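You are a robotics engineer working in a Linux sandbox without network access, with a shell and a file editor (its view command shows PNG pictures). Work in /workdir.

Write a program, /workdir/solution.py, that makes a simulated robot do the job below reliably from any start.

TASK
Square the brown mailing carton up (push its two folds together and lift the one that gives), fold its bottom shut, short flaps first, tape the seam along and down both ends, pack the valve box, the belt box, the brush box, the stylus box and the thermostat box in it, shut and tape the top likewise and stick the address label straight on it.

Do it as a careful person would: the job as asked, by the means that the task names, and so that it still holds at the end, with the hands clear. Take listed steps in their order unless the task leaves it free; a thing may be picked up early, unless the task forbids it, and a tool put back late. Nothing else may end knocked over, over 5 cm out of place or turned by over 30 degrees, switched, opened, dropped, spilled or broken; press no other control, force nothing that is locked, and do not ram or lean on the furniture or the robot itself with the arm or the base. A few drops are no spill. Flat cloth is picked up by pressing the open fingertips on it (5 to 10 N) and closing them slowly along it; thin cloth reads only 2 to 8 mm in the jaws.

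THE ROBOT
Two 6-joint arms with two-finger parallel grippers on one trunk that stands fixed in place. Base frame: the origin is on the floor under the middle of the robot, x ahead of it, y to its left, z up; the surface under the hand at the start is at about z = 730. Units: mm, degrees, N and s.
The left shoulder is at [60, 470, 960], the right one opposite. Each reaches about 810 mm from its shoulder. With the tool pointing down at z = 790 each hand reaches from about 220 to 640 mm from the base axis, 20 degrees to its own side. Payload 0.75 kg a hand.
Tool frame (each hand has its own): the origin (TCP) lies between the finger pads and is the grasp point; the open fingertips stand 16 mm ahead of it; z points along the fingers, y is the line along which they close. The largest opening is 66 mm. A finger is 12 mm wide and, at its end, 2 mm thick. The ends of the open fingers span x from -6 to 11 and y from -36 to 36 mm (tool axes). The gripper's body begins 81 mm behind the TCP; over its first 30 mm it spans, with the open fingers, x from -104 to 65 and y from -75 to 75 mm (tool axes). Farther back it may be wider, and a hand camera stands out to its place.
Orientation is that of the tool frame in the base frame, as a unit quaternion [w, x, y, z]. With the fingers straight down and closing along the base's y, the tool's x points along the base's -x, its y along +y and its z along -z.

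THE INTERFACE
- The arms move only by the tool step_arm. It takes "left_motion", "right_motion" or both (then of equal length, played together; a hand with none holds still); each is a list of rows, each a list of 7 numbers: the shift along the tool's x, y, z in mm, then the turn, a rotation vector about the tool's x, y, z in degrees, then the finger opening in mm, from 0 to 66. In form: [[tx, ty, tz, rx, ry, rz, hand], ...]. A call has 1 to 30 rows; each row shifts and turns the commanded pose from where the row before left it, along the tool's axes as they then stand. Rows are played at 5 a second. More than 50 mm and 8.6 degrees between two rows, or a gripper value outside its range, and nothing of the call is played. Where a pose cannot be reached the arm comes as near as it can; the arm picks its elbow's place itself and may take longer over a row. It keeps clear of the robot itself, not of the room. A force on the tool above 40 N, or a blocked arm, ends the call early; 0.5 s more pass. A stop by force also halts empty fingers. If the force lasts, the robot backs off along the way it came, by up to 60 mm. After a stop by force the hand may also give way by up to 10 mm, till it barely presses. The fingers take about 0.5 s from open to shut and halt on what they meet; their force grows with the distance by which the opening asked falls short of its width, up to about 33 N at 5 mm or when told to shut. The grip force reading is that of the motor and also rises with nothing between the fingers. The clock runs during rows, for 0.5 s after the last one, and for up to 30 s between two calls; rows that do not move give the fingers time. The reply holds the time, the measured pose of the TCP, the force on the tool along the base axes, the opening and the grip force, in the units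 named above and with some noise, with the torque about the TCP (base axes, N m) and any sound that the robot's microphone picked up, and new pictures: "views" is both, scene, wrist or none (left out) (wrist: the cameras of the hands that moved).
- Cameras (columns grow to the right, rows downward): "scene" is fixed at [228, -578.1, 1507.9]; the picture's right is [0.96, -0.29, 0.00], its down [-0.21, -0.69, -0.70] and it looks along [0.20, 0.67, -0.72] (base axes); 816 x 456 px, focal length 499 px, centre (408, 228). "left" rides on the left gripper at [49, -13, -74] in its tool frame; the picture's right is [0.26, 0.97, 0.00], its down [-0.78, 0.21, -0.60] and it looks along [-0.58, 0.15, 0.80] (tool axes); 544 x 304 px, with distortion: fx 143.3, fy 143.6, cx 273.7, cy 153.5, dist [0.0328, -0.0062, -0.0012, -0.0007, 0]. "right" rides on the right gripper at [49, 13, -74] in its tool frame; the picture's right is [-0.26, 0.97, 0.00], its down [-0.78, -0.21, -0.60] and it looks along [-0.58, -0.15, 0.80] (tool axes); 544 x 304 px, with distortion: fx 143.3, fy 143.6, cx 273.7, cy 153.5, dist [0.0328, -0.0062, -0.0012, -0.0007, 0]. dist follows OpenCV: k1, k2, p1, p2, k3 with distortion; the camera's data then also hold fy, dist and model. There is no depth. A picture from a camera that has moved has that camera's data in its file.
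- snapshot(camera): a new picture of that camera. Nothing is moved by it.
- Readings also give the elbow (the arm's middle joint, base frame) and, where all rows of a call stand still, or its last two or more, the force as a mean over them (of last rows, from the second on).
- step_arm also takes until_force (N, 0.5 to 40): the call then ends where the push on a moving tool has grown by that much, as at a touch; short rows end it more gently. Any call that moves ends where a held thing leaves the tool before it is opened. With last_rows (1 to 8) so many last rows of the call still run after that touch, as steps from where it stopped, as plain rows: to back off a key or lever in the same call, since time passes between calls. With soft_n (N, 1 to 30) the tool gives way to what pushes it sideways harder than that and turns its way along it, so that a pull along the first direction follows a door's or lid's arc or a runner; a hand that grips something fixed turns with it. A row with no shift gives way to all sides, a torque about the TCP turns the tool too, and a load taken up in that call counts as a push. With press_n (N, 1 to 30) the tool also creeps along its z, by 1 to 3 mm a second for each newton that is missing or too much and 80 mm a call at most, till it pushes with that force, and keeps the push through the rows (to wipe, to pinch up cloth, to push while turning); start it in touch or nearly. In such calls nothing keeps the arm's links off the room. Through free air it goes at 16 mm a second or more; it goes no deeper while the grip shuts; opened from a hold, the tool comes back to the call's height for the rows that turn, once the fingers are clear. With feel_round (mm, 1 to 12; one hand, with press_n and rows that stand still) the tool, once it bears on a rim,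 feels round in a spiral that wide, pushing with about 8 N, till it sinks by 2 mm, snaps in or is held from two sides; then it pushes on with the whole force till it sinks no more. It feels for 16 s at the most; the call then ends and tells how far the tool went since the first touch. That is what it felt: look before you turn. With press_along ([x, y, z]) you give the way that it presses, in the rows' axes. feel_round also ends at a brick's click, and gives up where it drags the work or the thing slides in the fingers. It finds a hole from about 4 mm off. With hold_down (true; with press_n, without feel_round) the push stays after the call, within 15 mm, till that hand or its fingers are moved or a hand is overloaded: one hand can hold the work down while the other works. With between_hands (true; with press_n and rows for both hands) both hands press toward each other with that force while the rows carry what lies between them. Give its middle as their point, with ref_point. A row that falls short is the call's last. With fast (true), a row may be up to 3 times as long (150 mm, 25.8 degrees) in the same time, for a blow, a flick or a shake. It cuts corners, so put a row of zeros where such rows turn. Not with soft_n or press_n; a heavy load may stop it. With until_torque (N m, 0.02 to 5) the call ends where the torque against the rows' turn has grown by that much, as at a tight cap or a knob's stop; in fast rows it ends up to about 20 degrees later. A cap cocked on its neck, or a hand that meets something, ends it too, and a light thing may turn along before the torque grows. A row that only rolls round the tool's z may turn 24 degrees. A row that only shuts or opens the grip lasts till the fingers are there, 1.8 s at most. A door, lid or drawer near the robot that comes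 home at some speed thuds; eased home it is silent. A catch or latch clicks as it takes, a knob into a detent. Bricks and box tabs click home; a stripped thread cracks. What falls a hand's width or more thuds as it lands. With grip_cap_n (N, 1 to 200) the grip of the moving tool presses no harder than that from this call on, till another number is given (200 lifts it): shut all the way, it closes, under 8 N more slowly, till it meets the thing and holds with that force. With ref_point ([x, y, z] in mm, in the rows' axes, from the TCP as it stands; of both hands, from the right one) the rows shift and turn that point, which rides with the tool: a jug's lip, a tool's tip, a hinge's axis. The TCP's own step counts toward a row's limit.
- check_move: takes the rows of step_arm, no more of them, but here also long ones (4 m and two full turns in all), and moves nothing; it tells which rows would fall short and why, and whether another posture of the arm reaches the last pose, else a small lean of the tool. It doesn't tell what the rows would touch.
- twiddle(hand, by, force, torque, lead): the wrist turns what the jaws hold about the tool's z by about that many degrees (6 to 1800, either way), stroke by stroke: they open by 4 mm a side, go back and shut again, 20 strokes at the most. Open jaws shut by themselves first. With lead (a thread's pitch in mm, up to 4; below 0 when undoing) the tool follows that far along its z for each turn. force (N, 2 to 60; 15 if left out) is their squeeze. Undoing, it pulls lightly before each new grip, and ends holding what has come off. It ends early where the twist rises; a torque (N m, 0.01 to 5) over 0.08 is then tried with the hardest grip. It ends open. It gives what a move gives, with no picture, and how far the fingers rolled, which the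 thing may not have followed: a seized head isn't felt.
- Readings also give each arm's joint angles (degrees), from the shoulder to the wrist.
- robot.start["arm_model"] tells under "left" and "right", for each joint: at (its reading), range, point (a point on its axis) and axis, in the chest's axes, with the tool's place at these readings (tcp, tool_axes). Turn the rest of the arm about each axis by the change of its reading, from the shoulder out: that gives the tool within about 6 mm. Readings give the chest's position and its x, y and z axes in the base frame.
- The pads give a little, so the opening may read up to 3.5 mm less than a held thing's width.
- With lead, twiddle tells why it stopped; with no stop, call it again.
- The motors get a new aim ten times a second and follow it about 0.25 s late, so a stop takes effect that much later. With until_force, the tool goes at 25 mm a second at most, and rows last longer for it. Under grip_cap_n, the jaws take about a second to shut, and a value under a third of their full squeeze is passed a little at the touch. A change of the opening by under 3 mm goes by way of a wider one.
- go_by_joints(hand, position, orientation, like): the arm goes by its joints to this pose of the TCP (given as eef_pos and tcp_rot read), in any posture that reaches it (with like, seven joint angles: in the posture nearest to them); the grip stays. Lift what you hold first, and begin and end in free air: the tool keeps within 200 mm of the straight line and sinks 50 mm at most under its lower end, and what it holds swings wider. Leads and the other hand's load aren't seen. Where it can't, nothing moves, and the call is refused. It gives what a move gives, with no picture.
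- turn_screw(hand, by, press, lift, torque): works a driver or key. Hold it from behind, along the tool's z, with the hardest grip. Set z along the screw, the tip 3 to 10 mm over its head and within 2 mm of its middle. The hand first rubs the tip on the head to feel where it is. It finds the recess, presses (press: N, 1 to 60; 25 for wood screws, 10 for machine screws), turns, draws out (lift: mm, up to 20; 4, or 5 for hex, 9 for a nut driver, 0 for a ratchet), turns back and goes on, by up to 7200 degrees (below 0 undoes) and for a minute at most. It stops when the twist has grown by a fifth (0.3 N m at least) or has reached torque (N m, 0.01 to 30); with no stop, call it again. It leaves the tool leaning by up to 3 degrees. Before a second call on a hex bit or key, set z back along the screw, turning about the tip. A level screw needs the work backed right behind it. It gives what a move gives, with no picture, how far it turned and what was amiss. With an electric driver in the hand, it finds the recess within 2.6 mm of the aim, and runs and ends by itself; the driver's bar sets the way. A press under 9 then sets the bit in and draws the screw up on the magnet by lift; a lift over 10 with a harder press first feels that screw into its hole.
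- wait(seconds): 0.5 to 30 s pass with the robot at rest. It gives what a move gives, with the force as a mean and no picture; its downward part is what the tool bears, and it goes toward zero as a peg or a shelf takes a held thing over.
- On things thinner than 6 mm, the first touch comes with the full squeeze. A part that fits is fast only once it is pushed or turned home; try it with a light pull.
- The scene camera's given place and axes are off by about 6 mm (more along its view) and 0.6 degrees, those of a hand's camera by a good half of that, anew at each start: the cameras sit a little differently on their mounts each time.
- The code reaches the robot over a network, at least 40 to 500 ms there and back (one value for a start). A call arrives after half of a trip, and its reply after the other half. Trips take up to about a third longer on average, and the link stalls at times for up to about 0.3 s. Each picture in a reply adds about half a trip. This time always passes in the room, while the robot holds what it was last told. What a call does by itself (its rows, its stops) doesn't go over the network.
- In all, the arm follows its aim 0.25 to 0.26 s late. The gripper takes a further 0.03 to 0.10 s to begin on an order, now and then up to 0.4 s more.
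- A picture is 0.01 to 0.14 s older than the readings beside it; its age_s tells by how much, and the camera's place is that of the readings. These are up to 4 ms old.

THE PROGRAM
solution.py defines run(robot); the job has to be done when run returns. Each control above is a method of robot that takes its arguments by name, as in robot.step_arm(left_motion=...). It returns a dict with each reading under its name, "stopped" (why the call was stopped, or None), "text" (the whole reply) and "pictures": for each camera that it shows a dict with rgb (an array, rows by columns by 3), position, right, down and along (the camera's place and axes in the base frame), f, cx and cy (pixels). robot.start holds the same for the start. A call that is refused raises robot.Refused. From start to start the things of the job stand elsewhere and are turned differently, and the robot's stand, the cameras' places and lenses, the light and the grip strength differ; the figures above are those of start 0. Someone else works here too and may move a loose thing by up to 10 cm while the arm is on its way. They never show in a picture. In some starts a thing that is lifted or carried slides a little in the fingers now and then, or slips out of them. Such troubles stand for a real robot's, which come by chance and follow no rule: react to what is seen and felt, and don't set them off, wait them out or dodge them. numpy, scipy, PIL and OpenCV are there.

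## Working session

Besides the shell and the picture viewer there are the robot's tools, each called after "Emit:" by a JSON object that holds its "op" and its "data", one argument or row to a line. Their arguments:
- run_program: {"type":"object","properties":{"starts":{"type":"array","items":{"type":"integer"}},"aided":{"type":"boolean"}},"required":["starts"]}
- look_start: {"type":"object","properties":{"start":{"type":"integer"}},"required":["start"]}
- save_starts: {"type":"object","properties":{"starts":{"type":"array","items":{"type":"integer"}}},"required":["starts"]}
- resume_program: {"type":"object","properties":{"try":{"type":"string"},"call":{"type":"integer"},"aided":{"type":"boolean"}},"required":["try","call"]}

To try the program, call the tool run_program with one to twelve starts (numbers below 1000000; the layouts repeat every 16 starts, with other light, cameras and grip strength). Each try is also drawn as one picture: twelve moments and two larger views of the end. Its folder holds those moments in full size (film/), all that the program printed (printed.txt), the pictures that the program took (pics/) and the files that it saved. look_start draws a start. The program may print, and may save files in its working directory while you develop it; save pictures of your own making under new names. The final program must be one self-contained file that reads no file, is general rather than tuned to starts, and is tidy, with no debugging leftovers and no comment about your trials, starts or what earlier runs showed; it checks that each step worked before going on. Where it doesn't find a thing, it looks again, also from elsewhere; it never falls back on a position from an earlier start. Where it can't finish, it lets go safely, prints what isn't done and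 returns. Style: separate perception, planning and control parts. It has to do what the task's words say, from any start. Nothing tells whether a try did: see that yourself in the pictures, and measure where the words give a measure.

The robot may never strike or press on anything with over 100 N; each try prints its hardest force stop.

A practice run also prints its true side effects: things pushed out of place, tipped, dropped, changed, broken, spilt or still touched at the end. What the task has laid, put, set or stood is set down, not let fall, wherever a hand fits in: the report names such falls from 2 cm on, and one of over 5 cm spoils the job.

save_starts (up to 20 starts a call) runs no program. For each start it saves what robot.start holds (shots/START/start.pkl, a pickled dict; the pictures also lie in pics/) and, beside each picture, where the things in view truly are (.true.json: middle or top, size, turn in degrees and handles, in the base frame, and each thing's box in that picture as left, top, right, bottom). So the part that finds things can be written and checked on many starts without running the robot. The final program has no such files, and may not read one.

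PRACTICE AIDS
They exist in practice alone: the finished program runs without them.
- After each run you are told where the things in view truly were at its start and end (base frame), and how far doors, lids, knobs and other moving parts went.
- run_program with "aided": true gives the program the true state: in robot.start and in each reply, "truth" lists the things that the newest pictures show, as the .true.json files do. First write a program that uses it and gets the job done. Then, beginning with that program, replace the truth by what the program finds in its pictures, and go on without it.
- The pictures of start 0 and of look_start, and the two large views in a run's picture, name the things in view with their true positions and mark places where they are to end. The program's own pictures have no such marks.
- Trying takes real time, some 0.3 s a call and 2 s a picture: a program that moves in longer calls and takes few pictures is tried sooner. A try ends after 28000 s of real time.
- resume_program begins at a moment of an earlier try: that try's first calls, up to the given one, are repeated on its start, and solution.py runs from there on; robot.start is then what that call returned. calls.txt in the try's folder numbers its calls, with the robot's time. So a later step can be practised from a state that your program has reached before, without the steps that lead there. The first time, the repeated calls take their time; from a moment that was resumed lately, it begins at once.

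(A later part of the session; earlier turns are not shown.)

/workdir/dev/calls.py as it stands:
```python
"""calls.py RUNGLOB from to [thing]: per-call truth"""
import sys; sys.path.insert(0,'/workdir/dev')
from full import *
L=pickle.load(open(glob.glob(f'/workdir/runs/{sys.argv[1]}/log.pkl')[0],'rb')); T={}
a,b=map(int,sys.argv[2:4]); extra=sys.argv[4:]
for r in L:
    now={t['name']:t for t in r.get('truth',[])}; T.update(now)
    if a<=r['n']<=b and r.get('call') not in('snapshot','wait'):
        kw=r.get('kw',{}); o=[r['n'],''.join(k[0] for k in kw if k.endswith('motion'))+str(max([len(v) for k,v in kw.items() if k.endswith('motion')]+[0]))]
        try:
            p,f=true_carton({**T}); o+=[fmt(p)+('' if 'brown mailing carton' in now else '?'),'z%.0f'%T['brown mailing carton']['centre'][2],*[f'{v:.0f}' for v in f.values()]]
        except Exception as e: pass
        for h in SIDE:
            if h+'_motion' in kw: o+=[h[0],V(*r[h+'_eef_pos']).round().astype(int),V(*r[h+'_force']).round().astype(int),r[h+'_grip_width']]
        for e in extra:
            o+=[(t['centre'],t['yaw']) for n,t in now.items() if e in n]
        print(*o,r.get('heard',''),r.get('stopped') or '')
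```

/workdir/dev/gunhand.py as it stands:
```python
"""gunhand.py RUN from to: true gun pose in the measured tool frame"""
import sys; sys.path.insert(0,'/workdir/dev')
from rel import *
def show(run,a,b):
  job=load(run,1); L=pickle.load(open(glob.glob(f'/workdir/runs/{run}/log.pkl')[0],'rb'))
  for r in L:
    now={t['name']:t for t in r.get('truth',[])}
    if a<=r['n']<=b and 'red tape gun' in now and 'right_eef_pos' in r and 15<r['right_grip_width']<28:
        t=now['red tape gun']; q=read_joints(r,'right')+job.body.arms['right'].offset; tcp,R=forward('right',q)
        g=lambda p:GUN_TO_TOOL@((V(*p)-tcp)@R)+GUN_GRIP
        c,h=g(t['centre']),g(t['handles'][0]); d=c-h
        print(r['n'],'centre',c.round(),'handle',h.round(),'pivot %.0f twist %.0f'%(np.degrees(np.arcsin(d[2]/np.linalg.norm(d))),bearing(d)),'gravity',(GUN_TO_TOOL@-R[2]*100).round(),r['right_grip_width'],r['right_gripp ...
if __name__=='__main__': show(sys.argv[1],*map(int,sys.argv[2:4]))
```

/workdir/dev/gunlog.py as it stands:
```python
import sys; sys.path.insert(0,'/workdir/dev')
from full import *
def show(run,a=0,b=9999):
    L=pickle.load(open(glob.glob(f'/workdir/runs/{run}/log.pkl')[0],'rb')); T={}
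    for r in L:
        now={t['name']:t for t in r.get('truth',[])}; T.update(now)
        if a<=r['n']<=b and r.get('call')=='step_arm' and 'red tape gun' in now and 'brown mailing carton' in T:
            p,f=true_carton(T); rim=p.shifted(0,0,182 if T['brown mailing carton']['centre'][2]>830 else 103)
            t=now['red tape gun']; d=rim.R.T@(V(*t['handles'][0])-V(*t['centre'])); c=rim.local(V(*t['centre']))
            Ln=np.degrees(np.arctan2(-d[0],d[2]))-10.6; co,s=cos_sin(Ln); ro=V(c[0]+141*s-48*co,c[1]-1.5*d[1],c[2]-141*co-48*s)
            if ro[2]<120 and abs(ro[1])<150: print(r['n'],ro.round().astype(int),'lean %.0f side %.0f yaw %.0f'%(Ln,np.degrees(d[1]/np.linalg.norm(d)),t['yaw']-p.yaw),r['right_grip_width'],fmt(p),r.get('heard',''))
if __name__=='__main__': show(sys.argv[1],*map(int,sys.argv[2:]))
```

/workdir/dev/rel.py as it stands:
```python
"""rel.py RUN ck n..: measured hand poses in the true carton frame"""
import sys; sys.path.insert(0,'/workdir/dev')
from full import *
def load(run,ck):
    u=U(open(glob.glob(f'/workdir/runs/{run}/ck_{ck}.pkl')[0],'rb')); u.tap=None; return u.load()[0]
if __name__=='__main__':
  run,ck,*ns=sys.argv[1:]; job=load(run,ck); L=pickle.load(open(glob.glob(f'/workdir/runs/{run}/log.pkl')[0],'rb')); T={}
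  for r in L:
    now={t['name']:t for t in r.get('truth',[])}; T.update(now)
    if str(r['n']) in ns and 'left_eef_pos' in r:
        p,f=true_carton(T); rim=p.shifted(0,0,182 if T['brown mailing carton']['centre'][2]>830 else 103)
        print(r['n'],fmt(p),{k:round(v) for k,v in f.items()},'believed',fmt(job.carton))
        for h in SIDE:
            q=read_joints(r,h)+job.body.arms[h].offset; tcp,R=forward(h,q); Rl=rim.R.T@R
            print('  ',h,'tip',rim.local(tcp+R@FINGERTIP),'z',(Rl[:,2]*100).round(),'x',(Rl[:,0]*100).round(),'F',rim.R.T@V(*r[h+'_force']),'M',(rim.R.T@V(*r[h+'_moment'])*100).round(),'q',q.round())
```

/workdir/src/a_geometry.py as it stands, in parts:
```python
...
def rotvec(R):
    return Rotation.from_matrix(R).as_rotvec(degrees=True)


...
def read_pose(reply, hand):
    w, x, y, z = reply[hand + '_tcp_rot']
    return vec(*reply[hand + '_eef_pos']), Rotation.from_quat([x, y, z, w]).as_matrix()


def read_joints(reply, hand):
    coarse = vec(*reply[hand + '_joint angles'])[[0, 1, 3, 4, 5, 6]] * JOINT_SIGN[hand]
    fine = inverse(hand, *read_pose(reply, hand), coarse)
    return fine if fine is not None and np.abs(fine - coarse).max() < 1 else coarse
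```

```bash
cd /workdir/runs; for s in 2 11; do echo == $s; awk '/STEP 6/{f=1} f{print}' 064_start$s/dev.txt | cut -c1-170 | head -62;done; for s in 12 15; do echo == $s; awk '/STEP 6/{f=1} f{print} /see GUN/{if(f)exit}' 064_start$s/dev.txt | cut -c1-170; done
```

```text
== 2
STEP 6 tape the bottom call 134 t=246
  149 carton (339,34,-72.5) 3 36 51 0.78 136 guess (385,-38,-56.2) true (344,31,-72.0) 2 95 93 53 51
  164 carton (339,32,-71.4) 2 32 51 0.79 155 guess (385,-38,-56.2) true (344,31,-72.0) 2 95 93 53 51
  179 carton (339,31,-71.4) 1 40 51 0.79 155 guess (385,-38,-56.2) true (344,31,-72.0) 2 95 93 53 51
Trouble with "tape the bottom": the carton does not come to its place
   at ['tape:178', 'bring:154'] call 179
   bB=51 fB=53 lB=95 rB=93 bT=-1 lT=0 bW=92 lW=88 rW=88
STEP 6 tape the bottom call 182 t=320
  196 carton (387,-38,-54.4) 1 51 58 0.91 260 guess (385,-38,-56.2) true (394,-41,-54.0) 2 95 93 53 51
  200 -- held bB=90 fB=90 lB=95 rB=93 lT=0 bW=92 lW=88 rW=88 l dp [ 1. -2.  0.] F [ 4. -5. 17.] 65.0 r dp [-0.  0. -4.] F [3. 2. 2.] 0.1
  203 carton (387,-39,-55.9) 1 90 60 0.79 125 guess (387,-38,-54.4) true (395,-40,-54.0) 2 95 93 90 90
  206 see GUN (358,-432,4.0) 0.77 70 guess (367,-430,3.7) true (374,-430,4.0)
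  211 see GUN (364,-430,4.3) 0.82 73 guess (358,-432,4.0) true (374,-430,4.0)
  224 -- (126, -51, -8, -8) 102 -2 -46 [0. 0. 0.] 23.4 None [ 9.9  0.4 -7.4]
  225 -- (126, -26, -8, -8) 99 -3 -25 [0.  1.2 0. ] 23.6 rip [  3.3  -3.9 -11.5]
  226 -- (126, -7, -8, -8) 97 1 -5 [0.  2.8 0. ] 23.7 rip [  4.6  -4.9 -10.2]
  227 -- (126, 22, -8, -1.5) 114 1 21 [0.  2.4 0. ] 22.2 None [ 2.  -0.4 -8.3]
  228 -- (100, 20, -8, -1.5) 114 5 23 [0.  1.5 0. ] 21.7 rip [ 9.4 -1.2 -2.7]
  229 -- (100, 20, -8, -1.5) 87 0 29 [-5.  -1.4  3. ] 21.6 None [ 4.9  4.6 -2.4]
  230 -- (56, 12, -6, -1.5, 10) 55 1 17 [ 0.  -1.5  0. ] 22.7 rip, rip [-1.5 -4.1  7.5]
  231 -- (15, 12, -5, -1.5, 10) 14 -1 18 [ 0.  -1.9  0. ] 22.7 rip [-0.3 -4.8  8.5]
  234 -- (-35, 12, 0, -1, 10) -35 0 19 [ 0.  -1.6  0. ] 22.7 rip, rip [ 0.3 -4.4  9.1]
  235 -- (-68, 12, 17, 0, 11) -72 -1 24 [ 0.  -1.6  0. ] 21.5 None [ 1.6 -3.1 11.8]
  236 -- (-94, 12, 35, 0, 11) -102 -4 11 [ 0.  -1.2  0. ] 23.1 rip [-0.3 -4.4  7.9]
  237 -- (-126, -10, 53, 0, 4) -125 2 2 [0.  1.3 0. ] 23.1 rip [ 0.7 -9.   4.2]
  238 -- (-126, -10, 53, 0, 4) -128 3 -2 [-7.  -0.2 -3. ] 23.3 None [  1.8 -10.7   4.6]
  239 -- (-128, -14, 53, 8, 4) -91 6 -4 [ 0.  -2.2 -3. ] 23.3 rip [ 0.4 10.9 -1.2]
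  240 -- (-129, -34, 53, 8.5, 5) -86 5 -13 [ 0. -6. -3.] 24.5 rip [-0.5  3.2  8. ]
  241 -- (-129, -53, 53, 8.5, 5) -86 2 -30 [ 0.  -8.8 -3. ] 25.5 None [-0.4  3.2  7.6]
  242 -- (-129, -53, 53, 8.5, 5) -86 1 -34 [  0.   -9.8 -10. ] 26.5 None [ 0.   1.4 10. ]
  243 -- (-129, -53, 53, 8.5, 5) -85 0 -41 [  0.  -10.3 -17. ] 27.4 None [-0.7  1.   8.6]
  244 -- (-129, -53, 53, 8.5, 5) -85 0 -45 [  0.  -10.4 -24. ] 27.8 None [0.3 2.5 9.3]
  261 carton (389,-38,-55.4) 1 90 90 0.96 186 guess (387,-38,-54.4) true (397,-38,-54.0) 2 95 93 90 90
   taped 0.00
  265 carton (391,-37,-54.5) 2 90 90 0.98 233 guess (387,-38,-54.4) true (397,-38,-54.0) 2 95 93 90 90
   taped 0.00
  269 carton (389,-38,-55.2) 2 90 90 0.99 176 guess (387,-38,-54.4) true (397,-38,-54.0) 2 95 93 90 90
   taped 0.00
Trouble with "tape the bottom": the tape does not cover the seam and its ends
   at ['tape:191'] call 269
   bB=90 fB=90 lB=95 rB=93 bW=92 lW=88 rW=88
STOPPED 270
== 11
STEP 6 tape the bottom call 122 t=234
  136 carton (389,-38,-54.0) 2 28 36 0.89 249 guess (385,-38,-56.2) true (388,-38,-54.0) 2 95 93 53 35
  141 -- held bB=37 fB=53 lB=95 rB=93 fT=0 lT=0 bW=92 lW=88 l dp [-6. -2. -2.] F [-2.  3. 17.] 65.9 r dp [-0.  1. -4.] F [3. 3. 2.] 0.2
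  144 carton (423,-16,-59.5) 1 56 90 0.70 96 guess (389,-38,-54.0) true (420,-13,-59.0) 2 95 93 53 37
  147 see GUN (448,-481,-6.4) 0.76 66 guess (448,-481,-6.7) true (448,-479,-6.0)
  151 see GUN (447,-481,-5.8) 0.62 48 guess (448,-481,-6.4) true (448,-479,-6.0)
  165 -- (126, -51, -8, -8) 99 -1 -45 [0. 0. 0.] 23.6 None [ 8.6 -1.2 -6.6]
  166 -- (126, -26, -8, -8) 94 -2 -23 [0.  0.8 0. ] 23.7 None [  2.8  -2.2 -10.6]
  167 -- (126, -7, -8, -8) 95 -0 -3 [0.  1.9 0. ] 23.7 None [ 3.1 -2.6 -9.2]
  168 -- (126, 22, -8, -1.5) 117 2 22 [0.  1.9 0. ] 21.7 None [ 1.1 -0.4 -8.8]
  169 -- (100, 20, -8, -1.5) 92 2 24 [0.  0.9 0. ] 21.7 None [ 7.6  2.9 -3.6]
  170 -- (56, 12, -6, -1.5, 10) 78 -6 -2 [ 0.  -0.5  0. ] 22.1 None [-1.  -9.1  0.4]
Trouble with "tape the bottom": the tape gun does not get round the corner
   at ['tape:185', 'tape:467', 'roll:450'] call 170
   bB=37 fB=56 lB=95 rB=134 bT=2 fT=0 lT=0 bW=90 lW=90 rW=90
STEP 6 tape the bottom call 190 t=342
  194 carton (396,-21,-68.8) 3 21 32 0.88 206 guess (389,-38,-54.0) true (395,-21,-69.0) 2 95 94 44 34
  208 carton (387,-35,-54.1) 0 21 36 0.87 237 guess (385,-38,-56.2) true (387,-35,-54.0) 2 95 93 44 34
  212 -- held bB=38 fB=53 lB=108 rB=93 fT=0 lT=0 bW=92 lW=88 l dp [ -5.   6. -21.] F [ 0. -1.  4.] 66.1 r dp [-1.  1. -2.] F [3. 1. 2.] 0.1
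  215 carton (424,-8,-60.9) 2 56 8 0.77 94 guess (387,-35,-54.1) true (422,-6,-60.0) 2 108 93 53 38
  218 carton (425,-8,-60.7) 2 45 90 0.80 90 guess (387,-35,-54.1) true (422,-6,-60.0) 2 109 93 53 38
  221 carton (415,6,-61.2) -9 79 90 0.67 73 guess (387,-35,-54.1) true (422,-6,-60.0) 2 110 93 53 38
  224 see GUN (462,-490,-13.2) 0.78 67 guess (448,-481,-6.4) true (463,-488,-13.0)
  229 see GUN (460,-491,-13.9) 0.78 73 guess (462,-490,-13.2) true (463,-488,-13.0)
  241 -- (126, -51, -8, -8) 78 -2 -42 [0. 0. 0.] 21.9 None [ 3.2  0.4 -4.1]
  242 -- (126, -26, -8, -8) 76 -2 -18 [0.  1.4 0. ] 21.9 None [  1.4   0.9 -10. ]
  243 -- (126, -7, -8, -8) 76 -1 0 [0.  2.7 0. ] 21.9 None [  0.8   0.9 -10.1]
  244 -- (126, 22, -8, -1.5) 112 4 22 [0.  3.2 0. ] 21.9 None [  0.4   1.4 -10.2]
  245 -- (100, 20, -8, -1.5) 90 1 20 [0. 1. 0.] 21.9 None [ 7.8  4.9 -4.7]
  246 -- (56, 12, -6, -1.5, 10) 55 -14 -13 [0.  0.2 0. ] 21.9 None [-3.9 -6.1 -2.8]
Trouble with "tape the bottom": the tape gun does not get round the corner
   at ['tape:185', 'tape:467', 'roll:450'] call 246
   bB=38 fB=53 lB=96 rB=93 bT=4 fT=0 lT=0 rT=0 bW=92 lW=88 rW=88
STEP 6 tape the bottom call 266 t=460
  270 carton (392,52,-64.6) 2 55 36 0.93 242 guess (387,-35,-54.1) true (390,54,-64.0) 2 95 93 52 38
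  284 carton (388,-38,-54.3) 2 21 36 0.89 247 guess (385,-38,-56.2) true (386,-37,-54.0) 2 95 93 52 38
  288 -- held bB=90 fB=88 lB=95 rB=93 fT=1 lT=0 bW=92 lW=88 l dp [-0. -3.  1.] F [ 2. -5. 16.] 65.5 r dp [ 0.  1. -4.] F [3. 2. 2.] 0.0
  291 carton (410,-24,-56.5) 2 90 90 0.76 131 guess (388,-38,-54.3) true (406,-22,-56.0) 2 95 93 90 90
  294 see GUN (463,-491,-12.9) 0.71 59 guess (462,-490,-13.2) true (464,-489,-13.0)
  299 see GUN (462,-491,-13.6) 0.81 76 guess (463,-491,-12.9) true (464,-489,-13.0)
  312 -- (126, -51, -8, -8) 99 -2 -48 [0. 0. 0.] 24.0 None [ 6.4 -1.5 -4.6]
  313 -- (126, -26, -8, -8) 96 -2 -25 [0.  1.3 0. ] 24.4 rip [  2.7  -3.  -10.7]
  314 -- (126, -7, -8, -8) 96 -2 -5 [0.  2.4 0. ] 24.4 rip [  3.5  -3.  -10.8]
  315 -- (126, 22, -8, -1.5) 115 1 20 [0.  3.4 0. ] 22.0 None [ 0.1  0.4 -9. ]
  316 -- (100, 20, -8, -1.5) 89 2 22 [0.  2.8 0. ] 22.0 None [ 6.4  4.7 -4.7]
  317 -- (56, 12, -6, -1.5, 10) 54 0 11 [0.  1.5 0. ] 22.9 rip, rip [-0.9 -3.9  5.3]
  318 -- (15, 12, -5, -1.5, 10) 12 -0 11 [0.  1.4 0. ] 23.1 None [-0.6 -4.5  5.5]
  321 -- (-35, 12, 0, -1, 10) -38 -1 12 [0.  1.4 0. ] 23.1 snap [-0.9 -4.7  6. ]
  322 -- (-68, 12, 17, 0, 11) -72 3 16 [0.  2.3 0. ] 21.6 None [ 0.8 -4.4  7.9]
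  323 -- (-94, 12, 35, 0, 11) -103 1 7 [0.  0.5 0. ] 23.1 None [ 0.2 -6.3  5.7]
  324 -- (-126, -10, 53, 0, 4) -127 4 1 [0.  0.1 0. ] 23.0 None [ 0.3 -9.7  3.8]
  325 -- (-126, -10, 53, 0, 4) -142 -4 -9 [-7.  -2.4 -3. ] 21.7 None [-1.7 -9.1 -3.6]
  326 -- (-128, -14, 53, 8, 4) -108 3 -19 [ 0.  -0.2 -3. ] 23.6 None [-2.   6.8 -4.5]
  327 -- (-129, -34, 53, 8.5, 5) -106 1 -38 [ 0.  -2.1 -3. ] 23.8 None [-2.8  2.6 -0.2]
  328 -- (-129, -53, 53, 8.5, 5) -105 1 -56 [ 0.  -2.7 -3. ] 23.9 None [-2.3  4.6 -0.6]
  345 carton (408,-25,-57.4) 2 90 90 0.95 159 guess (388,-38,-54.3) true (405,-22,-56.0) 2 95 93 90 90
   taped 0.00
  349 carton (408,-25,-57.5) 2 90 90 0.93 225 guess (388,-38,-54.3) true (405,-22,-56.0) 2 95 93 90 90
   taped 0.00
  353 carton (407,-26,-57.6) 2 90 90 0.94 138 guess (388,-38,-54.3) true (405,-22,-56.0) 2 95 93 90 90
   taped 0.00
Trouble with "tape the bottom": the tape does not cover the seam and its ends
== 12
STEP 6 tape the bottom call 130 t=262
  143 carton (386,-36,-54.6) 1 17 25 0.79 228 guess (383,-36,-55.8) true (390,-34,-53.0) 2 95 92 53 21
  148 -- held bB=21 fB=53 lB=95 rB=92 fT=0 lT=0 bW=92 lW=88 l dp [-3.  4. -3.] F [-0.  2. 16.] 66.0 r dp [-1. -1. -2.] F [2. 2. 1.] 0.0
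  151 carton (419,-5,-65.0) 1 60 90 0.80 95 guess (386,-36,-54.6) true (421,-6,-65.0) 2 95 92 53 21
  154 see GUN (343,-447,-3.7) 0.47 45 guess (346,-446,-4.0) true (350,-446,-3.0)
== 15
STEP 6 tape the bottom call 140 t=261
  153 carton (387,-40,-55.8) 0 51 25 0.73 191 guess (385,-38,-56.2) true (388,-37,-54.0) 2 95 93 53 25
  158 -- held bB=24 fB=53 lB=95 rB=92 fT=0 lT=0 bW=92 lW=88 l dp [-2.  3. -2.] F [-1.  2. 18.] 65.8 r dp [-3. -1. -1.] F [3. 3. 1.] 0.0
  161 carton (426,-13,-61.1) 1 45 90 0.79 93 guess (387,-40,-55.8) true (425,-13,-61.0) 2 95 92 53 24
  164 carton (426,-11,-61.4) 2 60 90 0.90 87 guess (387,-40,-55.8) true (425,-13,-61.0) 2 95 92 53 24
  167 see GUN (356,-412,9.0) 0.80 67 guess (364,-409,9.5) true (365,-410,10.0)
```

```bash
cd /workdir/dev; python3 calls.py 064_start2 134 150; python3 calls.py 064_start2 182 196; python3 gunlog.py 064_start2 220 248; python3 gunhand.py 064_start2 212 256 | cut -c1-150; cat pics.py; ls ../runs/064_start2/pics | wc -l
```

```text
135 lr14 (347,42,-72.0) z861 0 95 93 53 53 l [ 376  222 1103] [ 0 -2  3] 60.2 r [ 313 -128 1095] [-4 -3 -3] 60.0  
136 lr3 (347,42,-72.0) z861 0 95 93 53 53 l [ 377  240 1037] [ 0 -2  3] 60.2 r [ 313 -140 1002] [0 0 3] 60.0  
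137 lr4 (347,42,-72.0) z861 0 95 93 53 53 l [376 257 931] [2 0 4] 60.2 r [ 289 -146  892] [1 0 3] 60.0  
138 lr1 (347,42,-72.0) z861 0 95 93 53 53 l [340 275 906] [ 4 -2 -1] 60.2 r [ 314 -161  889] [ 0 -1  2] 60.0  
139 lr1 (347,42,-72.0) z861 0 95 93 53 53 l [351 282 910] [-3  2  2] 60.2 r [ 313 -160  889] [-2  0  2] 60.0  
140 lr6 (347,42,-72.0) z861 0 95 93 53 53 l [373 263 906] [-4  4  1] 60.2 r [ 301 -108  887] [-4 -4  0] 60.0  
141 lr12 (350,33,-74.0) z861 2 95 93 53 51 l [450 209 887] [-3  4  1] 60.2 r [ 344 -189  904] [-7 -2  0] 60.0  
142 lr5 (344,31,-72.0) z861 2 95 93 53 51 l [443 214 872] [2 0 1] 60.2 r [ 353 -232  882] [ 6  3 -3] 60.0  
143 lr2 (344,31,-72.0) z861 2 95 93 53 51 l [425 217 876] [ 5 -3 -5] 60.2 r [ 357 -248  887] [ 2  2 -4] 60.0  
144 lr4 (344,31,-72.0) z861 2 95 93 53 51 l [430 201 951] [ 0  1 -4] 60.2 r [ 378 -242  984] [-1  0 -4] 60.0  
145 lr3 (344,31,-72.0) z861 2 95 93 53 51 l [ 441  178 1039] [ 0  1 -4] 0.3 r [ 388 -223 1087] [ 0  0 -4] 0.0  
146 lr13 (344,31,-72.0) z861 2 95 93 53 51 l [ 421  183 1146] [-5  7 -6] 0.3 r [ 241 -183 1181] [4 6 4] 0.0  
150 lr13 (344,31,-72.0) z861 2 95 93 53 51 l [ 374  233 1080] [ 4 -4  1] 60.2 r [ 332 -148 1101] [0 1 3] 59.9  
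182 0 (344,31,-72.0) z861 2 95 93 53 51  
183 lr30 (344,31,-72.0) z861 2 95 93 53 51 l [ 438  199 1178] [ 6 -5 -2] 60.0 r [ 337 -111 1023] [0 1 3] 60.1  
184 lr9 (344,31,-72.0) z861 2 95 93 53 51 l [297 188 989] [ 5 -3 -4] 60.0 r [ 394 -120  982] [-1  0  2] 60.1  
185 lr4 (344,31,-72.0) z861 2 95 93 53 51 l [302 178 877] [-3  4  2] 60.0 r [ 387 -108  876] [1 0 2] 60.1  
186 lr1 (344,31,-72.0) z861 2 95 93 53 51 l [303 176 879] [-3  2  2] 60.0 r [ 386 -107  871] [ 1 -1  3] 60.1  
187 lr6 (348,29,-70.0) z861 2 95 93 53 51 l [311 155 879] [-9 17  5] 60.0 r [381 -87 871] [  3 -15   0] 60.1  
188 lr12 (395,-38,-54.0) z870 2 95 93 53 51 l [324  72 891] [-10  17   1] 60.0 r [ 457 -140  883] [ -1 -13   1] 60.1  
189 lr5 (394,-41,-54.0) z861 2 95 93 53 51 l [324  70 878] [-3  4  3] 60.0 r [ 457 -142  866] [-2  0  2] 60.1  
190 lr2 (394,-41,-54.0) z861 2 95 93 53 51 l [316  82 879] [ 3 -6 -4] 60.0 r [ 464 -153  868] [-7 -3  0] 60.1  
191 lr4 (394,-41,-54.0) z861 2 95 93 53 51 l [311  92 966] [ 4 -4 -4] 60.0 r [ 471 -158  956] [ 0  1 -3] 60.1  
192 lr3 (394,-41,-54.0) z861 2 95 93 53 51 l [ 304  104 1063] [ 3 -5 -2] 0.2 r [ 462 -165 1063] [8 3 0] 0.1  
193 lr13 (394,-41,-54.0) z861 2 95 93 53 51 l [ 259  156 1143] [-2  0 -4] 0.2 r [ 307 -211 1138] [4 2 4] 0.1  
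220 [180  -6  40] lean -8 side 1 yaw 193 22.1 (395,-39,-54.0) 
221 [155  -7 -30] lean -7 side 2 yaw 195 22.1 (395,-39,-54.0) 
222 [152  -6 -59] lean -8 side 1 yaw 192 22.1 (395,-39,-54.0) 
223 [150  -7 -61] lean -8 side 1 yaw 192 22.1 (395,-39,-54.0) 
224 [128  -7 -66] lean -5 side 1 yaw 196 23.4 (395,-39,-54.0) 
225 [127  -5 -46] lean -5 side 1 yaw 196 23.6 (395,-39,-54.0) rip
226 [129  -4 -27] lean -5 side 1 yaw 193 23.7 (395,-39,-54.0) rip
227 [127   9   4] lean -6 side -2 yaw 157 22.2 (395,-39,-54.0) 
228 [122  10   7] lean -6 side -3 yaw 149 21.7 (395,-39,-54.0) rip
229 [88  9 14] lean -9 side -4 yaw 157 21.6 (395,-39,-54.0) 
230 [35 -4 13] lean -13 side -0 yaw 178 22.7 (395,-39,-54.0) rip, rip
231 [-9 -6 13] lean -12 side 0 yaw 179 22.7 (395,-39,-54.0) rip
232 [-8 -6 13] lean -12 side 1 yaw 179 22.7 (395,-39,-54.0) 
233 [-7 -5 12] lean -11 side 0 yaw 179 22.7 (395,-39,-54.0) 
234 [-56  -6  13] lean -7 side 1 yaw 179 22.7 (395,-39,-54.0) rip, rip
235 [-70  -6  14] lean 15 side 0 yaw -1 21.5 (395,-39,-54.0) 
236 [-76  -6  14] lean 39 side 1 yaw -1 23.1 (395,-39,-54.0) rip
237 [-102   -4   15] lean 60 side 1 yaw -2 23.1 (396,-39,-54.0) rip
238 [-102   -6   16] lean 62 side 2 yaw -2 23.3 (396,-39,-54.0) 
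239 [-65  -4  15] lean 67 side 5 yaw -5 23.3 (396,-39,-54.0) rip
240 [-57  -7  16] lean 71 side 5 yaw -6 24.5 (396,-39,-54.0) rip
241 [-51 -10  15] lean 76 side 6 yaw -6 25.5 (396,-39,-54.0) 
242 [-49 -10  15] lean 78 side 5 yaw -5 26.5 (396,-39,-54.0) 
243 [-46 -13  16] lean 81 side 6 yaw -5 27.4 (396,-39,-54.0) 
244 [-45 -12  16] lean 82 side 5 yaw -5 27.8 (396,-39,-54.0) 
245 [-24   0  16] lean 63 side 3 yaw -3 28.3 (396,-39,-54.0) rip
246 [-102    8   54] lean -1 side -2 yaw 112 22.0 (396,-39,-54.0) rip
247 [-103    8   54] lean -1 side -2 yaw 113 21.9 (397,-38,-54.0) 
248 [-101    6   54] lean -1 side -2 yaw 111 21.9 (397,-38,-54.0) 
213 centre [14.  5. 29.] handle [-76. -23.  29.] pivot 0 twist 17 gravity [   1.    0. -100.] 23.2 32.5 [   4.   17.  141.   -0.   22. -172.]
214 centre [13.  6. 27.] handle [-80. -11.  26.] pivot 1 twist 10 gravity [ 91. -40.  -7.] 22.1 32.5 [ -34.   25.  124.   84.   88. -173.]
215 centre [16.  6. 28.] handle [-78. -11.  26.] pivot 1 twist 10 gravity [ 76. -64. -10.] 22.1 33.0 [ -34.   -2.  134.   84.   88. -173.]
216 centre [19. -1. 25.] handle [-75. -17.  23.] pivot 1 twist 10 gravity [ 17. -98.  -2.] 22.1 32.9 [ -34.  -15.  107.   90.   70. -173.]
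217 centre [11. -1. 20.] handle [-83. -18.  19.] pivot 1 twist 10 gravity [ 11. -99.  -4.] 22.1 32.5 [  -0.  -15.  107.   90.  -18. -173.]
218 centre [14.  5. 21.] handle [-79. -13.  19.] pivot 1 twist 11 gravity [98. -1. 18.] 22.1 32.7 [ -0. -15. 113.  -0. -18.   0.]
220 centre [10.  8. 25.] handle [-83.  -9.  23.] pivot 1 twist 10 gravity [99. 13.  0.] 22.1 32.7 [ 23.  -0. 114. -30. -27.  35.]
221 centre [10.  8. 25.] handle [-83. -10.  23.] pivot 1 twist 11 gravity [99. 13. -0.] 22.1 32.6 [ 28.   5. 121. -13. -37.  18.]
222 centre [10.  7. 26.] handle [-83. -10.  23.] pivot 1 twist 10 gravity [99. 13.  0.] 22.1 32.7 [ 28.   9. 123. -11. -43.  16.]
223 centre [10.  8. 25.] handle [-84. -10.  23.] pivot 1 twist 11 gravity [99. 14. -0.] 22.1 32.6 [ 28.   9. 124. -11. -44.  16.]
224 centre [ 8. 14. 25.] handle [-81. -16.  24.] pivot 1 twist 19 gravity [97. 23.  0.] 23.4 33.5 [ 33.   9. 125.  -6. -44.  17.]
225 centre [ 8. 16. 25.] handle [-82. -16.  25.] pivot 0 twist 20 gravity [97. 25. -1.] 23.6 32.8 [ 33.   6. 123.  -6. -38.  19.]
226 centre [ 7. 17. 25.] handle [-82. -17.  24.] pivot 1 twist 21 gravity [97. 25. -1.] 23.7 32.9 [ 33.   4. 121.  -6. -35.  20.]
227 centre [13. 11. 22.] handle [-80. -12.  26.] pivot -3 twist 14 gravity [99. 17. -0.] 22.2 32.8 [ 33.   1. 118.  -8. -30.  16.]
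228 centre [14.  9. 22.] handle [-79. -11.  26.] pivot -3 twist 13 gravity [99. 14.  1.] 21.7 33.2 [ 35.   1. 118.   1. -30.   7.]
229 centre [15.  8. 21.] handle [-79. -11.  26.] pivot -3 twist 11 gravity [99. 16.  2.] 21.6 33.3 [ 38.  -0. 119.   3. -29.   6.]
230 centre [13.  0. 25.] handle [-81.  -7.  24.] pivot 1 twist 4 gravity [99. 11.  1.] 22.7 33.3 [ 45.   1. 119.  19. -32. -10.]
231 centre [14. -1. 26.] handle [-82.  -7.  24.] pivot 1 twist 4 gravity [100.  10.   1.] 22.7 32.9 [ 53.   3. 116.  32. -34. -22.]
232 centre [14. -1. 26.] handle [-81.  -8.  24.] pivot 1 twist 4 gravity [100.  10.   1.] 22.7 32.9 [ 53.   3. 116.  32. -34. -22.]
233 centre [14. -0. 26.] handle [-82.  -8.  25.] pivot 1 twist 5 gravity [100.   9.   1.] 22.7 32.7 [ 53.   3. 116.  32. -34. -22.]
234 centre [13. -1. 26.] handle [-82.  -9.  24.] pivot 1 twist 5 gravity [100.   1.   1.] 22.7 33.3 [ 63.   7. 110.  48. -38. -41.]
235 centre [13.  5. 26.] handle [-81. -12.  24.] pivot 1 twist 10 gravity [ 96. -27.   2.] 21.5 33.2 [ 74.  14.  99.  63. -44. -71.]
236 centre [11. 10. 25.] handle [-81. -18.  24.] pivot 1 twist 17 gravity [ 84. -54.  -0.] 23.1 32.8 [ 82.  25.  85.  71. -49. -95.]
237 centre [11.  9. 25.] handle [-79. -20.  23.] pivot 1 twist 18 gravity [ 60. -80.   2.] 23.1 33.6 [  88.   41.   67.   75.  -55. -119.]
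238 centre [10. 10. 26.] handle [-79. -20.  23.] pivot 2 twist 19 gravity [ 60. -80.   2.] 23.3 33.0 [  88.   43.   66.   75.  -55. -119.]
239 centre [11. 10. 25.] handle [-79. -22.  23.] pivot 1 twist 19 gravity [ 53. -85.   1.] 23.3 32.8 [  86.   43.   69.   74.  -57. -122.]
240 centre [ 9. 12. 25.] handle [-79. -23.  23.] pivot 1 twist 22 gravity [ 51. -86.   2.] 24.5 33.1 [  86.   44.   70.   73.  -58. -121.]
241 centre [ 5. 16. 25.] handle [-80. -27.  22.] pivot 2 twist 27 gravity [ 50. -87.   2.] 25.5 32.7 [  86.   45.   71.   71.  -59. -118.]
242 centre [ 5. 17. 24.] handle [-79. -28.  22.] pivot 1 twist 28 gravity [ 49. -87.   2.] 26.5 33.0 [  86.   45.   72.   71.  -59. -118.]
243 centre [ 4. 19. 25.] handle [-78. -29.  22.] pivot 2 twist 31 gravity [ 49. -87.   2.] 27.4 33.4 [  86.   46.   72.   70.  -60. -117.]
244 centre [ 3. 20. 25.] handle [-77. -30.  22.] pivot 1 twist 32 gravity [ 48. -88.   3.] 27.8 32.5 [  86.   47.   72.   69.  -60. -116.]
246 centre [14.  4. 21.] handle [-79. -11.  26.] pivot -3 twist 9 gravity [100.  -1.  -1.] 22.0 33.0 [ 71.  10.  95.  70. -38. -66.]
247 centre [14.  5. 21.] handle [-79. -10.  26.] pivot -3 twist 9 gravity [100.  -1.  -1.] 21.9 32.9 [ 71.  10.  96.  70. -38. -66.]
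248 centre [14.  5. 21.] handle [-79. -10.  25.] pivot -3 twist 9 gravity [100.  -1.  -1.] 21.9 33.1 [ 71.  10.  96.  70. -38. -66.]
249 centre [18.  2. 18.] handle [-76. -13.  22.] pivot -2 twist 9 gravity [98.  0. 17.] 21.9 33.8 [ -0. -15. 113.  -1. -18.   1.]
251 centre [14. -3. 15.] handle [-80. -17.  20.] pivot -3 twist 9 gravity [ 11. -99.  -5.] 21.9 33.0 [  -0.  -15.  108.   90.  -18. -173.]
252 centre [23. -2. 21.] handle [-71. -17.  26.] pivot -3 twist 9 gravity [ 16. -99.  -1.] 21.9 32.8 [ -34.  -15.  108.   90.   69. -173.]
253 centre [20.  4. 23.] handle [-74. -10.  28.] pivot -3 twist 9 gravity [ 75. -65. -10.] 21.9 33.3 [ -34.   -2.  134.   84.   88. -173.]
254 centre [18.  5. 23.] handle [-77.  -9.  28.] pivot -3 twist 9 gravity [ 91. -41.  -6.] 21.9 32.8 [ -34.   25.  124.   85.   89. -173.]
255 centre [20.  0. 28.] handle [-73. -18.  28.] pivot 0 twist 11 gravity [   0.   -0. -100.] 21.9 33.1 [   4.   16.  141.    0.   23. -173.]
"""pics.py scale cols RUN:n[,n..] ... : raw pictures from logs; n may carry a crop x0,y0,x1,y1 after @"""
import sys,glob,pickle,cv2,numpy as np
s=float(sys.argv[1]); cols=int(sys.argv[2]); ims=[]
for a in sys.argv[3:]:
    a,*crop=a.split('@'); run,ns=a.split(':'); L={r['n']:r for r in pickle.load(open(glob.glob(f'/workdir/runs/{run}/log.pkl')[0],'rb'))}
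    for n in map(int,ns.split(',')):
        for c,p in L[n].get('pictures',{}).items():
            i=p['rgb'][...,::-1]
            if crop: x0,y0,x1,y1=map(int,crop[0].split(',')); i=i[y0:y1,x0:x1]
            i=cv2.resize(i,None,fx=s,fy=s,interpolation=cv2.INTER_CUBIC if s>1 else cv2.INTER_AREA); cv2.putText(i,f'{run[-7:]} {n} {c}',(2,12),0,.45,(0,255,255),1); ims.append(i)
h=max(i.shape[0] for i in ims); w=max(i.shape[1] for i in ims); ims=[np.pad(i,((0,h-i.shape[0]),(0,w-i.shape[1]),(0,0))) for i in ims]
while len(ims)%cols: ims.append(ims[0]*0)
cv2.imwrite('/workdir/viz/m.png',np.vstack([np.hstack(ims[i:i+cols]) for i in range(0,len(ims),cols)]))
120
```

View /workdir/runs/064_start2/film.png

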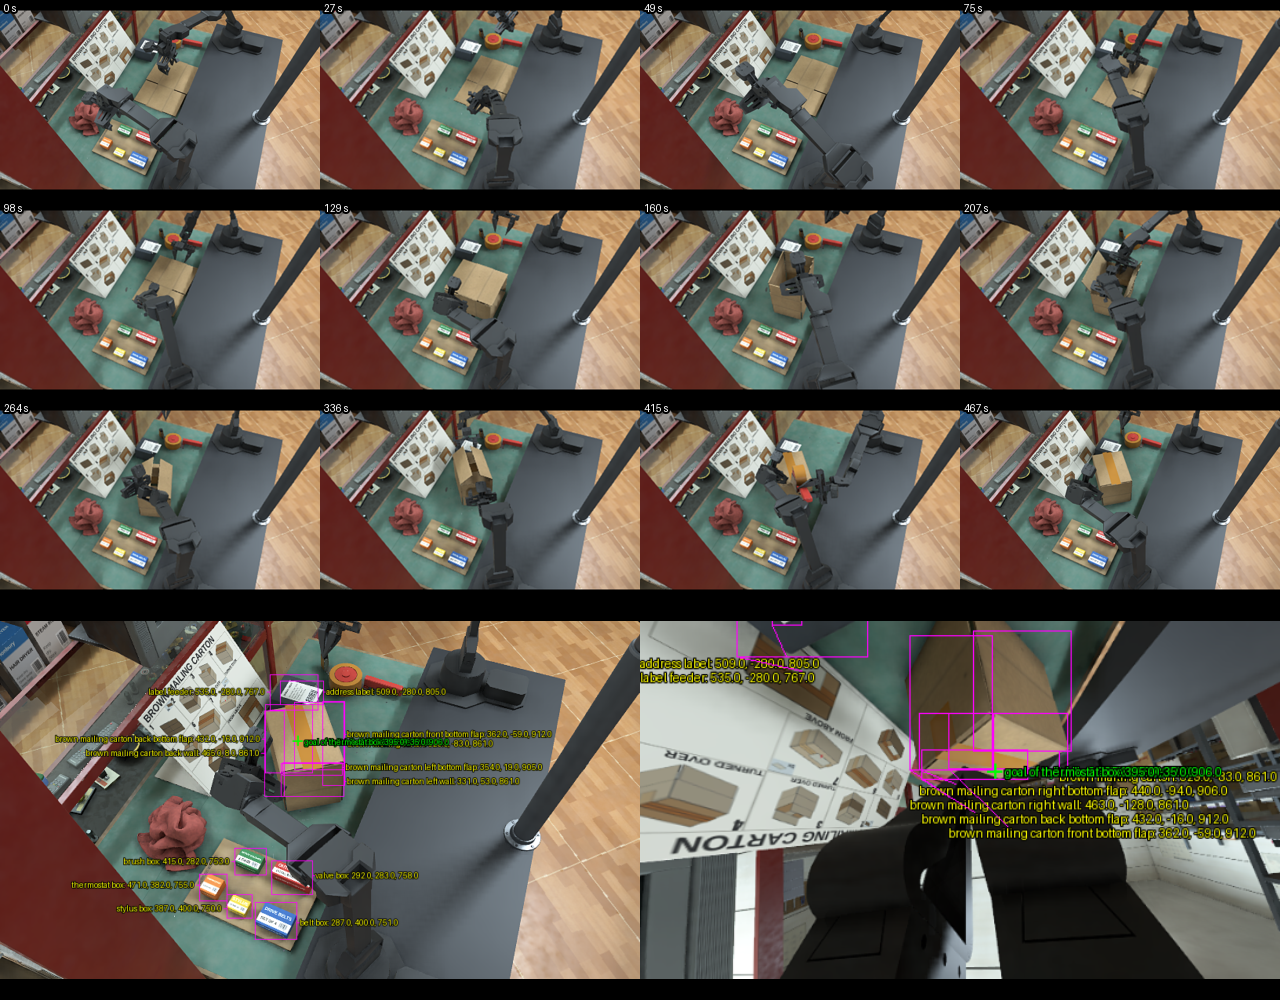

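```bash
cd /workdir/dev; cat > jl.py <<'E'
"""jl.py RUN from to: measured joints vs commanded pose error"""
from rel import *
run,a,b=sys.argv[1],*map(int,sys.argv[2:4])
L=pickle.load(open(glob.glob(f'/workdir/runs/{run}/log.pkl')[0],'rb')); cmd={}
for r in L:
    kw=r.get('kw',{}); o=[]
    if r.get('call')=='go_by_joints':
        w,x,y,z=kw['orientation']; cmd[kw['hand']]=(V(*kw['position']),Rotation.from_quat([x,y,z,w]).as_matrix())
    for h in SIDE:
      if r.get('call')=='step_arm' and h+'_motion' in kw and h in cmd:
        p,R=cmd[h]
        for row in kw[h+'_motion']: p=p+R@row[:3]; R=R@rot(row[3:6])
        cmd[h]=p,R; pm,Rm=read_pose(r,h)
        o+=[h[0],len(kw[h+'_motion']),read_joints(r,h).round().astype(int),'err',(pm-p).round().astype(int),round(np.linalg.norm(rotvec(Rm.T@R)))]
        if r.get('stopped'): cmd[h]=pm,Rm
    if o and a<=r['n']<=b: print(r['n'],*o,[l[:150] for l in r['text'].split('\n') if any(k in l for k in('short','near as','could','clear'))])
E
python3 jl.py 064_start2 125 152; grep -h -A12 "STEP 1" ../runs/064_start[24]/dev.txt | cut -c1-170 | head -70
```

```text
125 l 21 [-31  36  53 -36  68  60] err [ -3   0 -15] 2 r 21 [ 73   8  98  20  37 143] err [ 1 -2 -8] 1 []
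126 l 4 [-31  38  64 -40  58  69] err [-3 -2 -8] 1 r 4 [ 73  13 107  31  25 130] err [2 0 0] 0 []
127 l 22 [-40  19  99 -47  39  73] err [18  5 14] 2 r 22 [ 58  26  88  37  38 114] err [-10  12  13] 2 []
129 l 5 [-39  19  91 -41  47  66] err [ -6   1 -12] 1 r 5 [ 59  20  89  31  40 122] err [  3   0 -16] 2 []
130 l 3 [-37  20  78 -36  58  60] err [ -6   1 -13] 1 r 3 [ 62  15  87  26  45 132] err [  1  -2 -23] 3 []
131 l 21 [-52 -33 111  -2  68  -1] err [ 4  1 -4] 0 r 21 [ 58 -20 102  -3  63   0] err [ 0  4 -7] 1 []
135 l 14 [-38 -25 133  22   1 -10] err [87 16 47] 36 r 14 [ 44  -5  96  24  64 -54] err [-69 -11   8] 25 ["left hand out of reach, approached as far as the arm can: row 8 (row 8: the arm can't take that pose from this posture; short by 3.0 mm and 3.0 degree"]
136 l 3 [-36 -22 139  38  -2 -34] err [77 39 49] 37 r 3 [ 40   1 106  32  60 -61] err [-83 -31  11] 24 []
137 l 4 [-34  -9 145   5  -8   2] err [68 74 48] 37 r 4 [ 42   8 120  39  44 -72] err [-96 -50  15] 24 []
138 l 1 [-34 -12 152  14  -9 -14] err [58 67 53] 38 r 1 [ 36   9 120  45  45 -81] err [-103  -58   12] 24 []
139 l 1 [-31 -12 151  24 -10 -22] err [52 77 51] 38 r 1 [ 36   9 120  45  45 -82] err [-104  -58   11] 24 []
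140 l 6 [-31  -6 146  18 -12 -16] err [65 88 42] 38 r 6 [ 43  14 114  47  43 -78] err [-85 -55   2] 25 []
141 l 12 [-44  14 126 -67 -26  56] err [107 121  14] 38 r 12 [  26   17  108   44   67 -101] err [-112  -68    9] 25 []
142 l 5 [-44  15 129 -62 -27  50] err [106 120  23] 37 r 5 [  21   17  111   41   66 -103] err [-125  -75   11] 24 []
143 l 2 [-46  13 131 -67 -27  53] err [100 108  19] 38 r 2 [  18   16  112   40   67 -104] err [-132  -79   11] 25 []
144 l 4 [-48   5 131 -65 -31  55] err [109  87   8] 38 r 4 [ 17  11 100  39  81 -95] err [-116  -63    6] 25 []
145 l 3 [-49  -1 125 -63 -33  58] err [124  59   4] 38 r 3 [ 21   5  86  35  87 -88] err [-92 -40   6] 25 []
146 l 13 [ -47   15   56 -161  -98  156] err [119  17  27] 38 r 13 [ 67  -8  77 -16 100  32] err [-80  32  37] 24 []
150 l 13 [-38 -25 136 -99  -2 106] err [87 21 49] 39 r 13 [ 37  -5  96  30  66 -61] err [-72 -15  14] 24 ["left hand out of reach, approached as far as the arm can: row 13 (row 13: the arm can't take that pose from this posture; short by 5.0 mm and 1.0 degr"]
151 l 3 [-36 -24 139 -96   0  99] err [77 34 89] 37 r 3 [ 35  -2 104  35  63 -66] err [-87 -32  47] 22 ["left hand out of reach, approached as far as the arm can: row 2 (row 2: the arm can't take that pose from this posture; short by 12.0 mm and 2.0 degre"]
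152 l 4 [-33 -13 145   1  -6   4] err [75 68 88] 37 r 4 [ 36   5 119  42  46 -79] err [-91 -52  47] 22 []
STEP 1 square the carton up call 35 t=58
  39 see FLAT (315,-95,-93.1) 0.94 220 guess (316,-95,-93.3) true (322,-96,-93.0)
  44 see FLAT (317,-95,-93.0) 0.93 86 guess (315,-95,-93.1) true (322,-96,-93.0)
Trouble with "square the carton up": stopped in row 3 (right hand): the force on the tool passed its limit at 40 N (the readings are from after the stop); the commanded p
   at ['square:125', 'clear_flat:119', 'slide_flat:123', 'both:92', 'move:187', 'play:171'] call 46
   bB=0 fB=0 lB=0 bT=0 fT=0 lT=0 bW=178 lW=2
STEP 1 square the carton up call 61 t=85
  65 see FLAT (324,-91,-94.6) 0.93 206 guess (356,-67,-103.3) true (331,-93,-94.0)
  71 see FLAT (325,-94,-93.8) 0.94 136 guess (324,-92,-94.1) true (331,-93,-94.0)
  72 -- felt 0.7 l dp [2. 5. 1.] F [-8. 14. 20.] 60.9 r dp [-3. -2. -0.] F [-8. -4. 13.] 59.4
  74 -- touch l dp [2. 5. 1.] F [-10.  14.  21.] 60.8 r dp [ 0.  1. -0.] F [-3. -2.  3.] 60.2
  75 -- lift l dp [5. 3. 2.] F [-5. 16. 14.] 60.3 r dp [-1. 13.  5.] F [  2. -10.  -4.] 60.2
  78 -- up l dp [7. 7. 3.] F [-3. 13. 20.] 61.0 r dp [-0. -5.  4.] F [ -8. -15.  12.] 60.9
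  81 -- bent l dp [ 3.  4. -1.] F [ 1. -1. -3.] 60.0 r dp [ 1. -1.  4.] F [-3. -8.  7.] 60.3
  87 carton (335,24,-92.3) -2 0.97 198 guess (332,18,-94.1) true (342,21,-93.0) -1
STEP 2 stand it on its top flaps call 87 t=133
  91 -- clasp l dp [ 2. -1.  2.] F [-5. 14.  4.] 59.8 r dp [ 2. -2.  0.] F [ -2. -14.   3.] 59.8
  93 -- rolled bB=0 lB=0 rB=0 lT=0 rT=0 bW=91 lW=89 rW=89 l dp [ 1. -0.  2.] F [-8. 10.  1.] 60.0 r dp [ 5. -1.  4.] F [ -5. -13.  -0.] 59.8
  101 carton (351,36,-84.7) 0 4 4 0.93 199 guess (349,39,-86.7) true (358,35,-85.0) 1 0 -0 0 0
--
STEP 1 square the carton up call 35 t=58
  39 see FLAT (349,-34,-97.3) 0.98 207 guess (348,-33,-96.9) true (350,-37,-97.0)
  43 see FLAT (348,-35,-96.8) 0.96 71 guess (349,-34,-97.3) true (350,-37,-97.0)
  52 see FLAT (362,-123,-92.3) 0.89 211 guess (361,-130,-92.7) true (364,-126,-93.0)
  57 see FLAT (362,-125,-91.0) 0.81 116 guess (362,-123,-92.3) true (364,-126,-93.0)
  58 -- felt 1.0 l dp [-2.  5.  2.] F [-9. 13. 16.] 60.8 r dp [-3. -1.  0.] F [-4. -2. 13.] 60.7
  62 -- touch l dp [-1.  4.  2.] F [-8. 11. 16.] 59.9 r dp [ 4. -0.  2.] F [-4. -2.  3.] 60.2
  63 -- lift l dp [-2. -3.  2.] F [-1.  7.  6.] 59.9 r dp [-6. 29.  8.] F [ 2.  1. -5.] 60.2
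  66 -- up l dp [-2. -0.  3.] F [-2.  2. 16.] 60.4 r dp [-2. -1. -1.] F [-4. -5.  1.] 60.2
  69 -- bent l dp [-1.  1.  1.] F [ 0. -1. -3.] 59.9 r dp [ 0. -1. -1.] F [-4. -6.  1.] 60.2
  75 carton NOT FOUND true (363,-122,-92.0) 88
  75 see FLAT (360,-119,-91.7) 0.92 227 guess (362,-123,-92.3) true (361,-122,-92.0)
  79 carton NOT FOUND true (363,-122,-92.0) 88
--
STEP 1 square the carton up call 90 t=136
Trouble with "square the carton up": stopped in row 13 (right hand): the force on the tool passed its limit at 47 N (the readings are from after the stop); the commanded 
   at ['square:131', 'square_up:147', 'move:187', 'play:171'] call 92
   bB=0 fB=0 lB=0 bT=0 lT=0 bW=178 lW=2
STEP 1 square the carton up call 107 t=160
  111 carton NOT FOUND true (366,-118,-92.0) 88
  111 carton (364,-115,-91.8) 87 0.89 221 guess (360,-121,-91.3) true (366,-118,-92.0) 88
Trouble with "square the carton up": stopped in row 13 (right hand): the force on the tool passed its limit at 50 N (the readings are from after the stop); the commanded 
   at ['square:131', 'square_up:147', 'move:187', 'play:171'] call 113
   bB=0 fB=0 lB=0 bT=0 lT=0 bW=178 lW=2
STOPPED 114
```

```bash
cd /workdir/dev; python3 - <<'E'
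from rel import *
import re
for d in sorted(glob.glob('/workdir/runs/06[124]*')):
    L=pickle.load(open(d+'/log.pkl','rb'))
    for r in L:
        t=r.get('text','')
        for l in t.split('\n'):
            if 'out of reach' in l or 'short by' in l:
                kw=r['kw']; print(d[-11:],r['n'],r.get('stopped'),[len(v) for k,v in kw.items() if 'motion' in k],[read_joints(r,h).round().astype(int) for h in SIDE if h in l],l[:330 if d.endswith('064_start2') and r['n']==135 else 130])
L=pickle.load(open('/workdir/runs/064_start2/log.pkl','rb'))
print([r['text'] for r in L if r['n']==135][0][:900]); print([k for k in L[135]])
g=[(r['n'],round(r['clock']-p['clock'],1)) for p,r in zip(L,L[1:]) if r.get('call')=='go_by_joints' and 'clock' in p]; print(g)
E
```

```text
/061_start0 161 None [14] [array([  -1,  -25,  106,   61,    1, -165])] right hand out of reach, approached as far as the arm can: row 14 (row 14: joint 6 at its end (1 is at the shoulder); short by 4.0
/062_start7 189 None [15] [array([   1,  -23,  105,   48,    0, -169])] right hand out of reach, approached as far as the arm can: row 1 (row 1: joint 6 at its end (1 is at the shoulder); short by 24.0 
/062_start7 191 None [15] [array([ -11,   -4,   82,    5,   20, -123])] right hand out of reach, approached as far as the arm can: row 5 (row 5: joint 4 at its end (1 is at the shoulder); short by 8.0 m
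/062_start7 194 None [17, 17] [array([ -3, -38, 112,  43,   0, -97])] right hand out of reach, approached as far as the arm can: row 10 (row 10: joint 6 at its end (1 is at the shoulder); short by 4.0
/064_start2 135 None [14, 14] [array([-38, -25, 133,  22,   1, -10])] left hand out of reach, approached as far as the arm can: row 8 (row 8: the arm can't take that pose from this posture; short by 3.0 mm and 3.0 degrees)
/064_start2 150 None [13, 13] [array([-38, -25, 136, -99,  -2, 106])] left hand out of reach, approached as far as the arm can: row 13 (row 13: the arm can't take that pose from this posture; short by
/064_start2 151 None [3, 3] [array([-36, -24, 139, -96,   0,  99])] left hand out of reach, approached as far as the arm can: row 2 (row 2: the arm can't take that pose from this posture; short by 1
clock: 248.6
left_eef_pos: [376.0, 221.8, 1103.4]
left_tcp_rot: [0.57, 0.341, 0.736, -0.133]
left_force: [-0.2, -2.3, 3.4]
left_moment: [0.07, 0.09, 0.05]
left_grip_width: 60.2
left_gripper_force: 0.0
left_joint angles: [38.3, -25.1, 0.0, 132.7, -21.9, 0.9, 10.2]
left_elbow: [0.3, 517.3, 1258.1]
left hand out of reach, approached as far as the arm can: row 8 (row 8: the arm can't take that pose from this posture; short by 3.0 mm and 3.0 degrees)
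right_eef_pos: [313.4, -127.9, 1095.3]
right_tcp_rot: [-0.231, 0.686, -0.665, -0.182]
right_force: [-4.5, -3.2, -2.9]
right_moment: [-0.03, -0.04, -0.1]
right_grip_width: 60.0
right_gripper_force: 0.1
right_joint angles: [43.6, -4.8, 0.0, 95.5, 24.0, 64.1, -54.0]
right_elbow: [84.1, -444.6, 1262.5]
left joints allow a turn about the tool's z of: [330.0, -360.0]
right joints allow a turn about the tool's z of: [230.0, -120.0]
chest position: [0.0,
['stopped', 'text', 'clock', 'left_eef_pos', 'left_tcp_rot', 'left_force', 'left_moment', 'left_grip_width', 'left_gripper_force', 'left_joint angles', 'left_elbow', 'left hand out of reach, approached as far as the arm can', 'right_eef_pos', 'right_tcp_rot', 'right_force', 'right_moment', 'right_grip_width', 'right_gripper_force', 'right_joint angles', 'right_elbow', "left joints allow a turn about the tool's z of", "right joints allow a turn about the tool's z of", 'chest position', 'chest axes', 'stops so far', 'truth', 'pictures', 'n', 'call', 'kw']
[(1, 0.8), (2, 0.8), (35, 0.8), (54, 0.9), (61, 0.8), (182, 0.8)]
```

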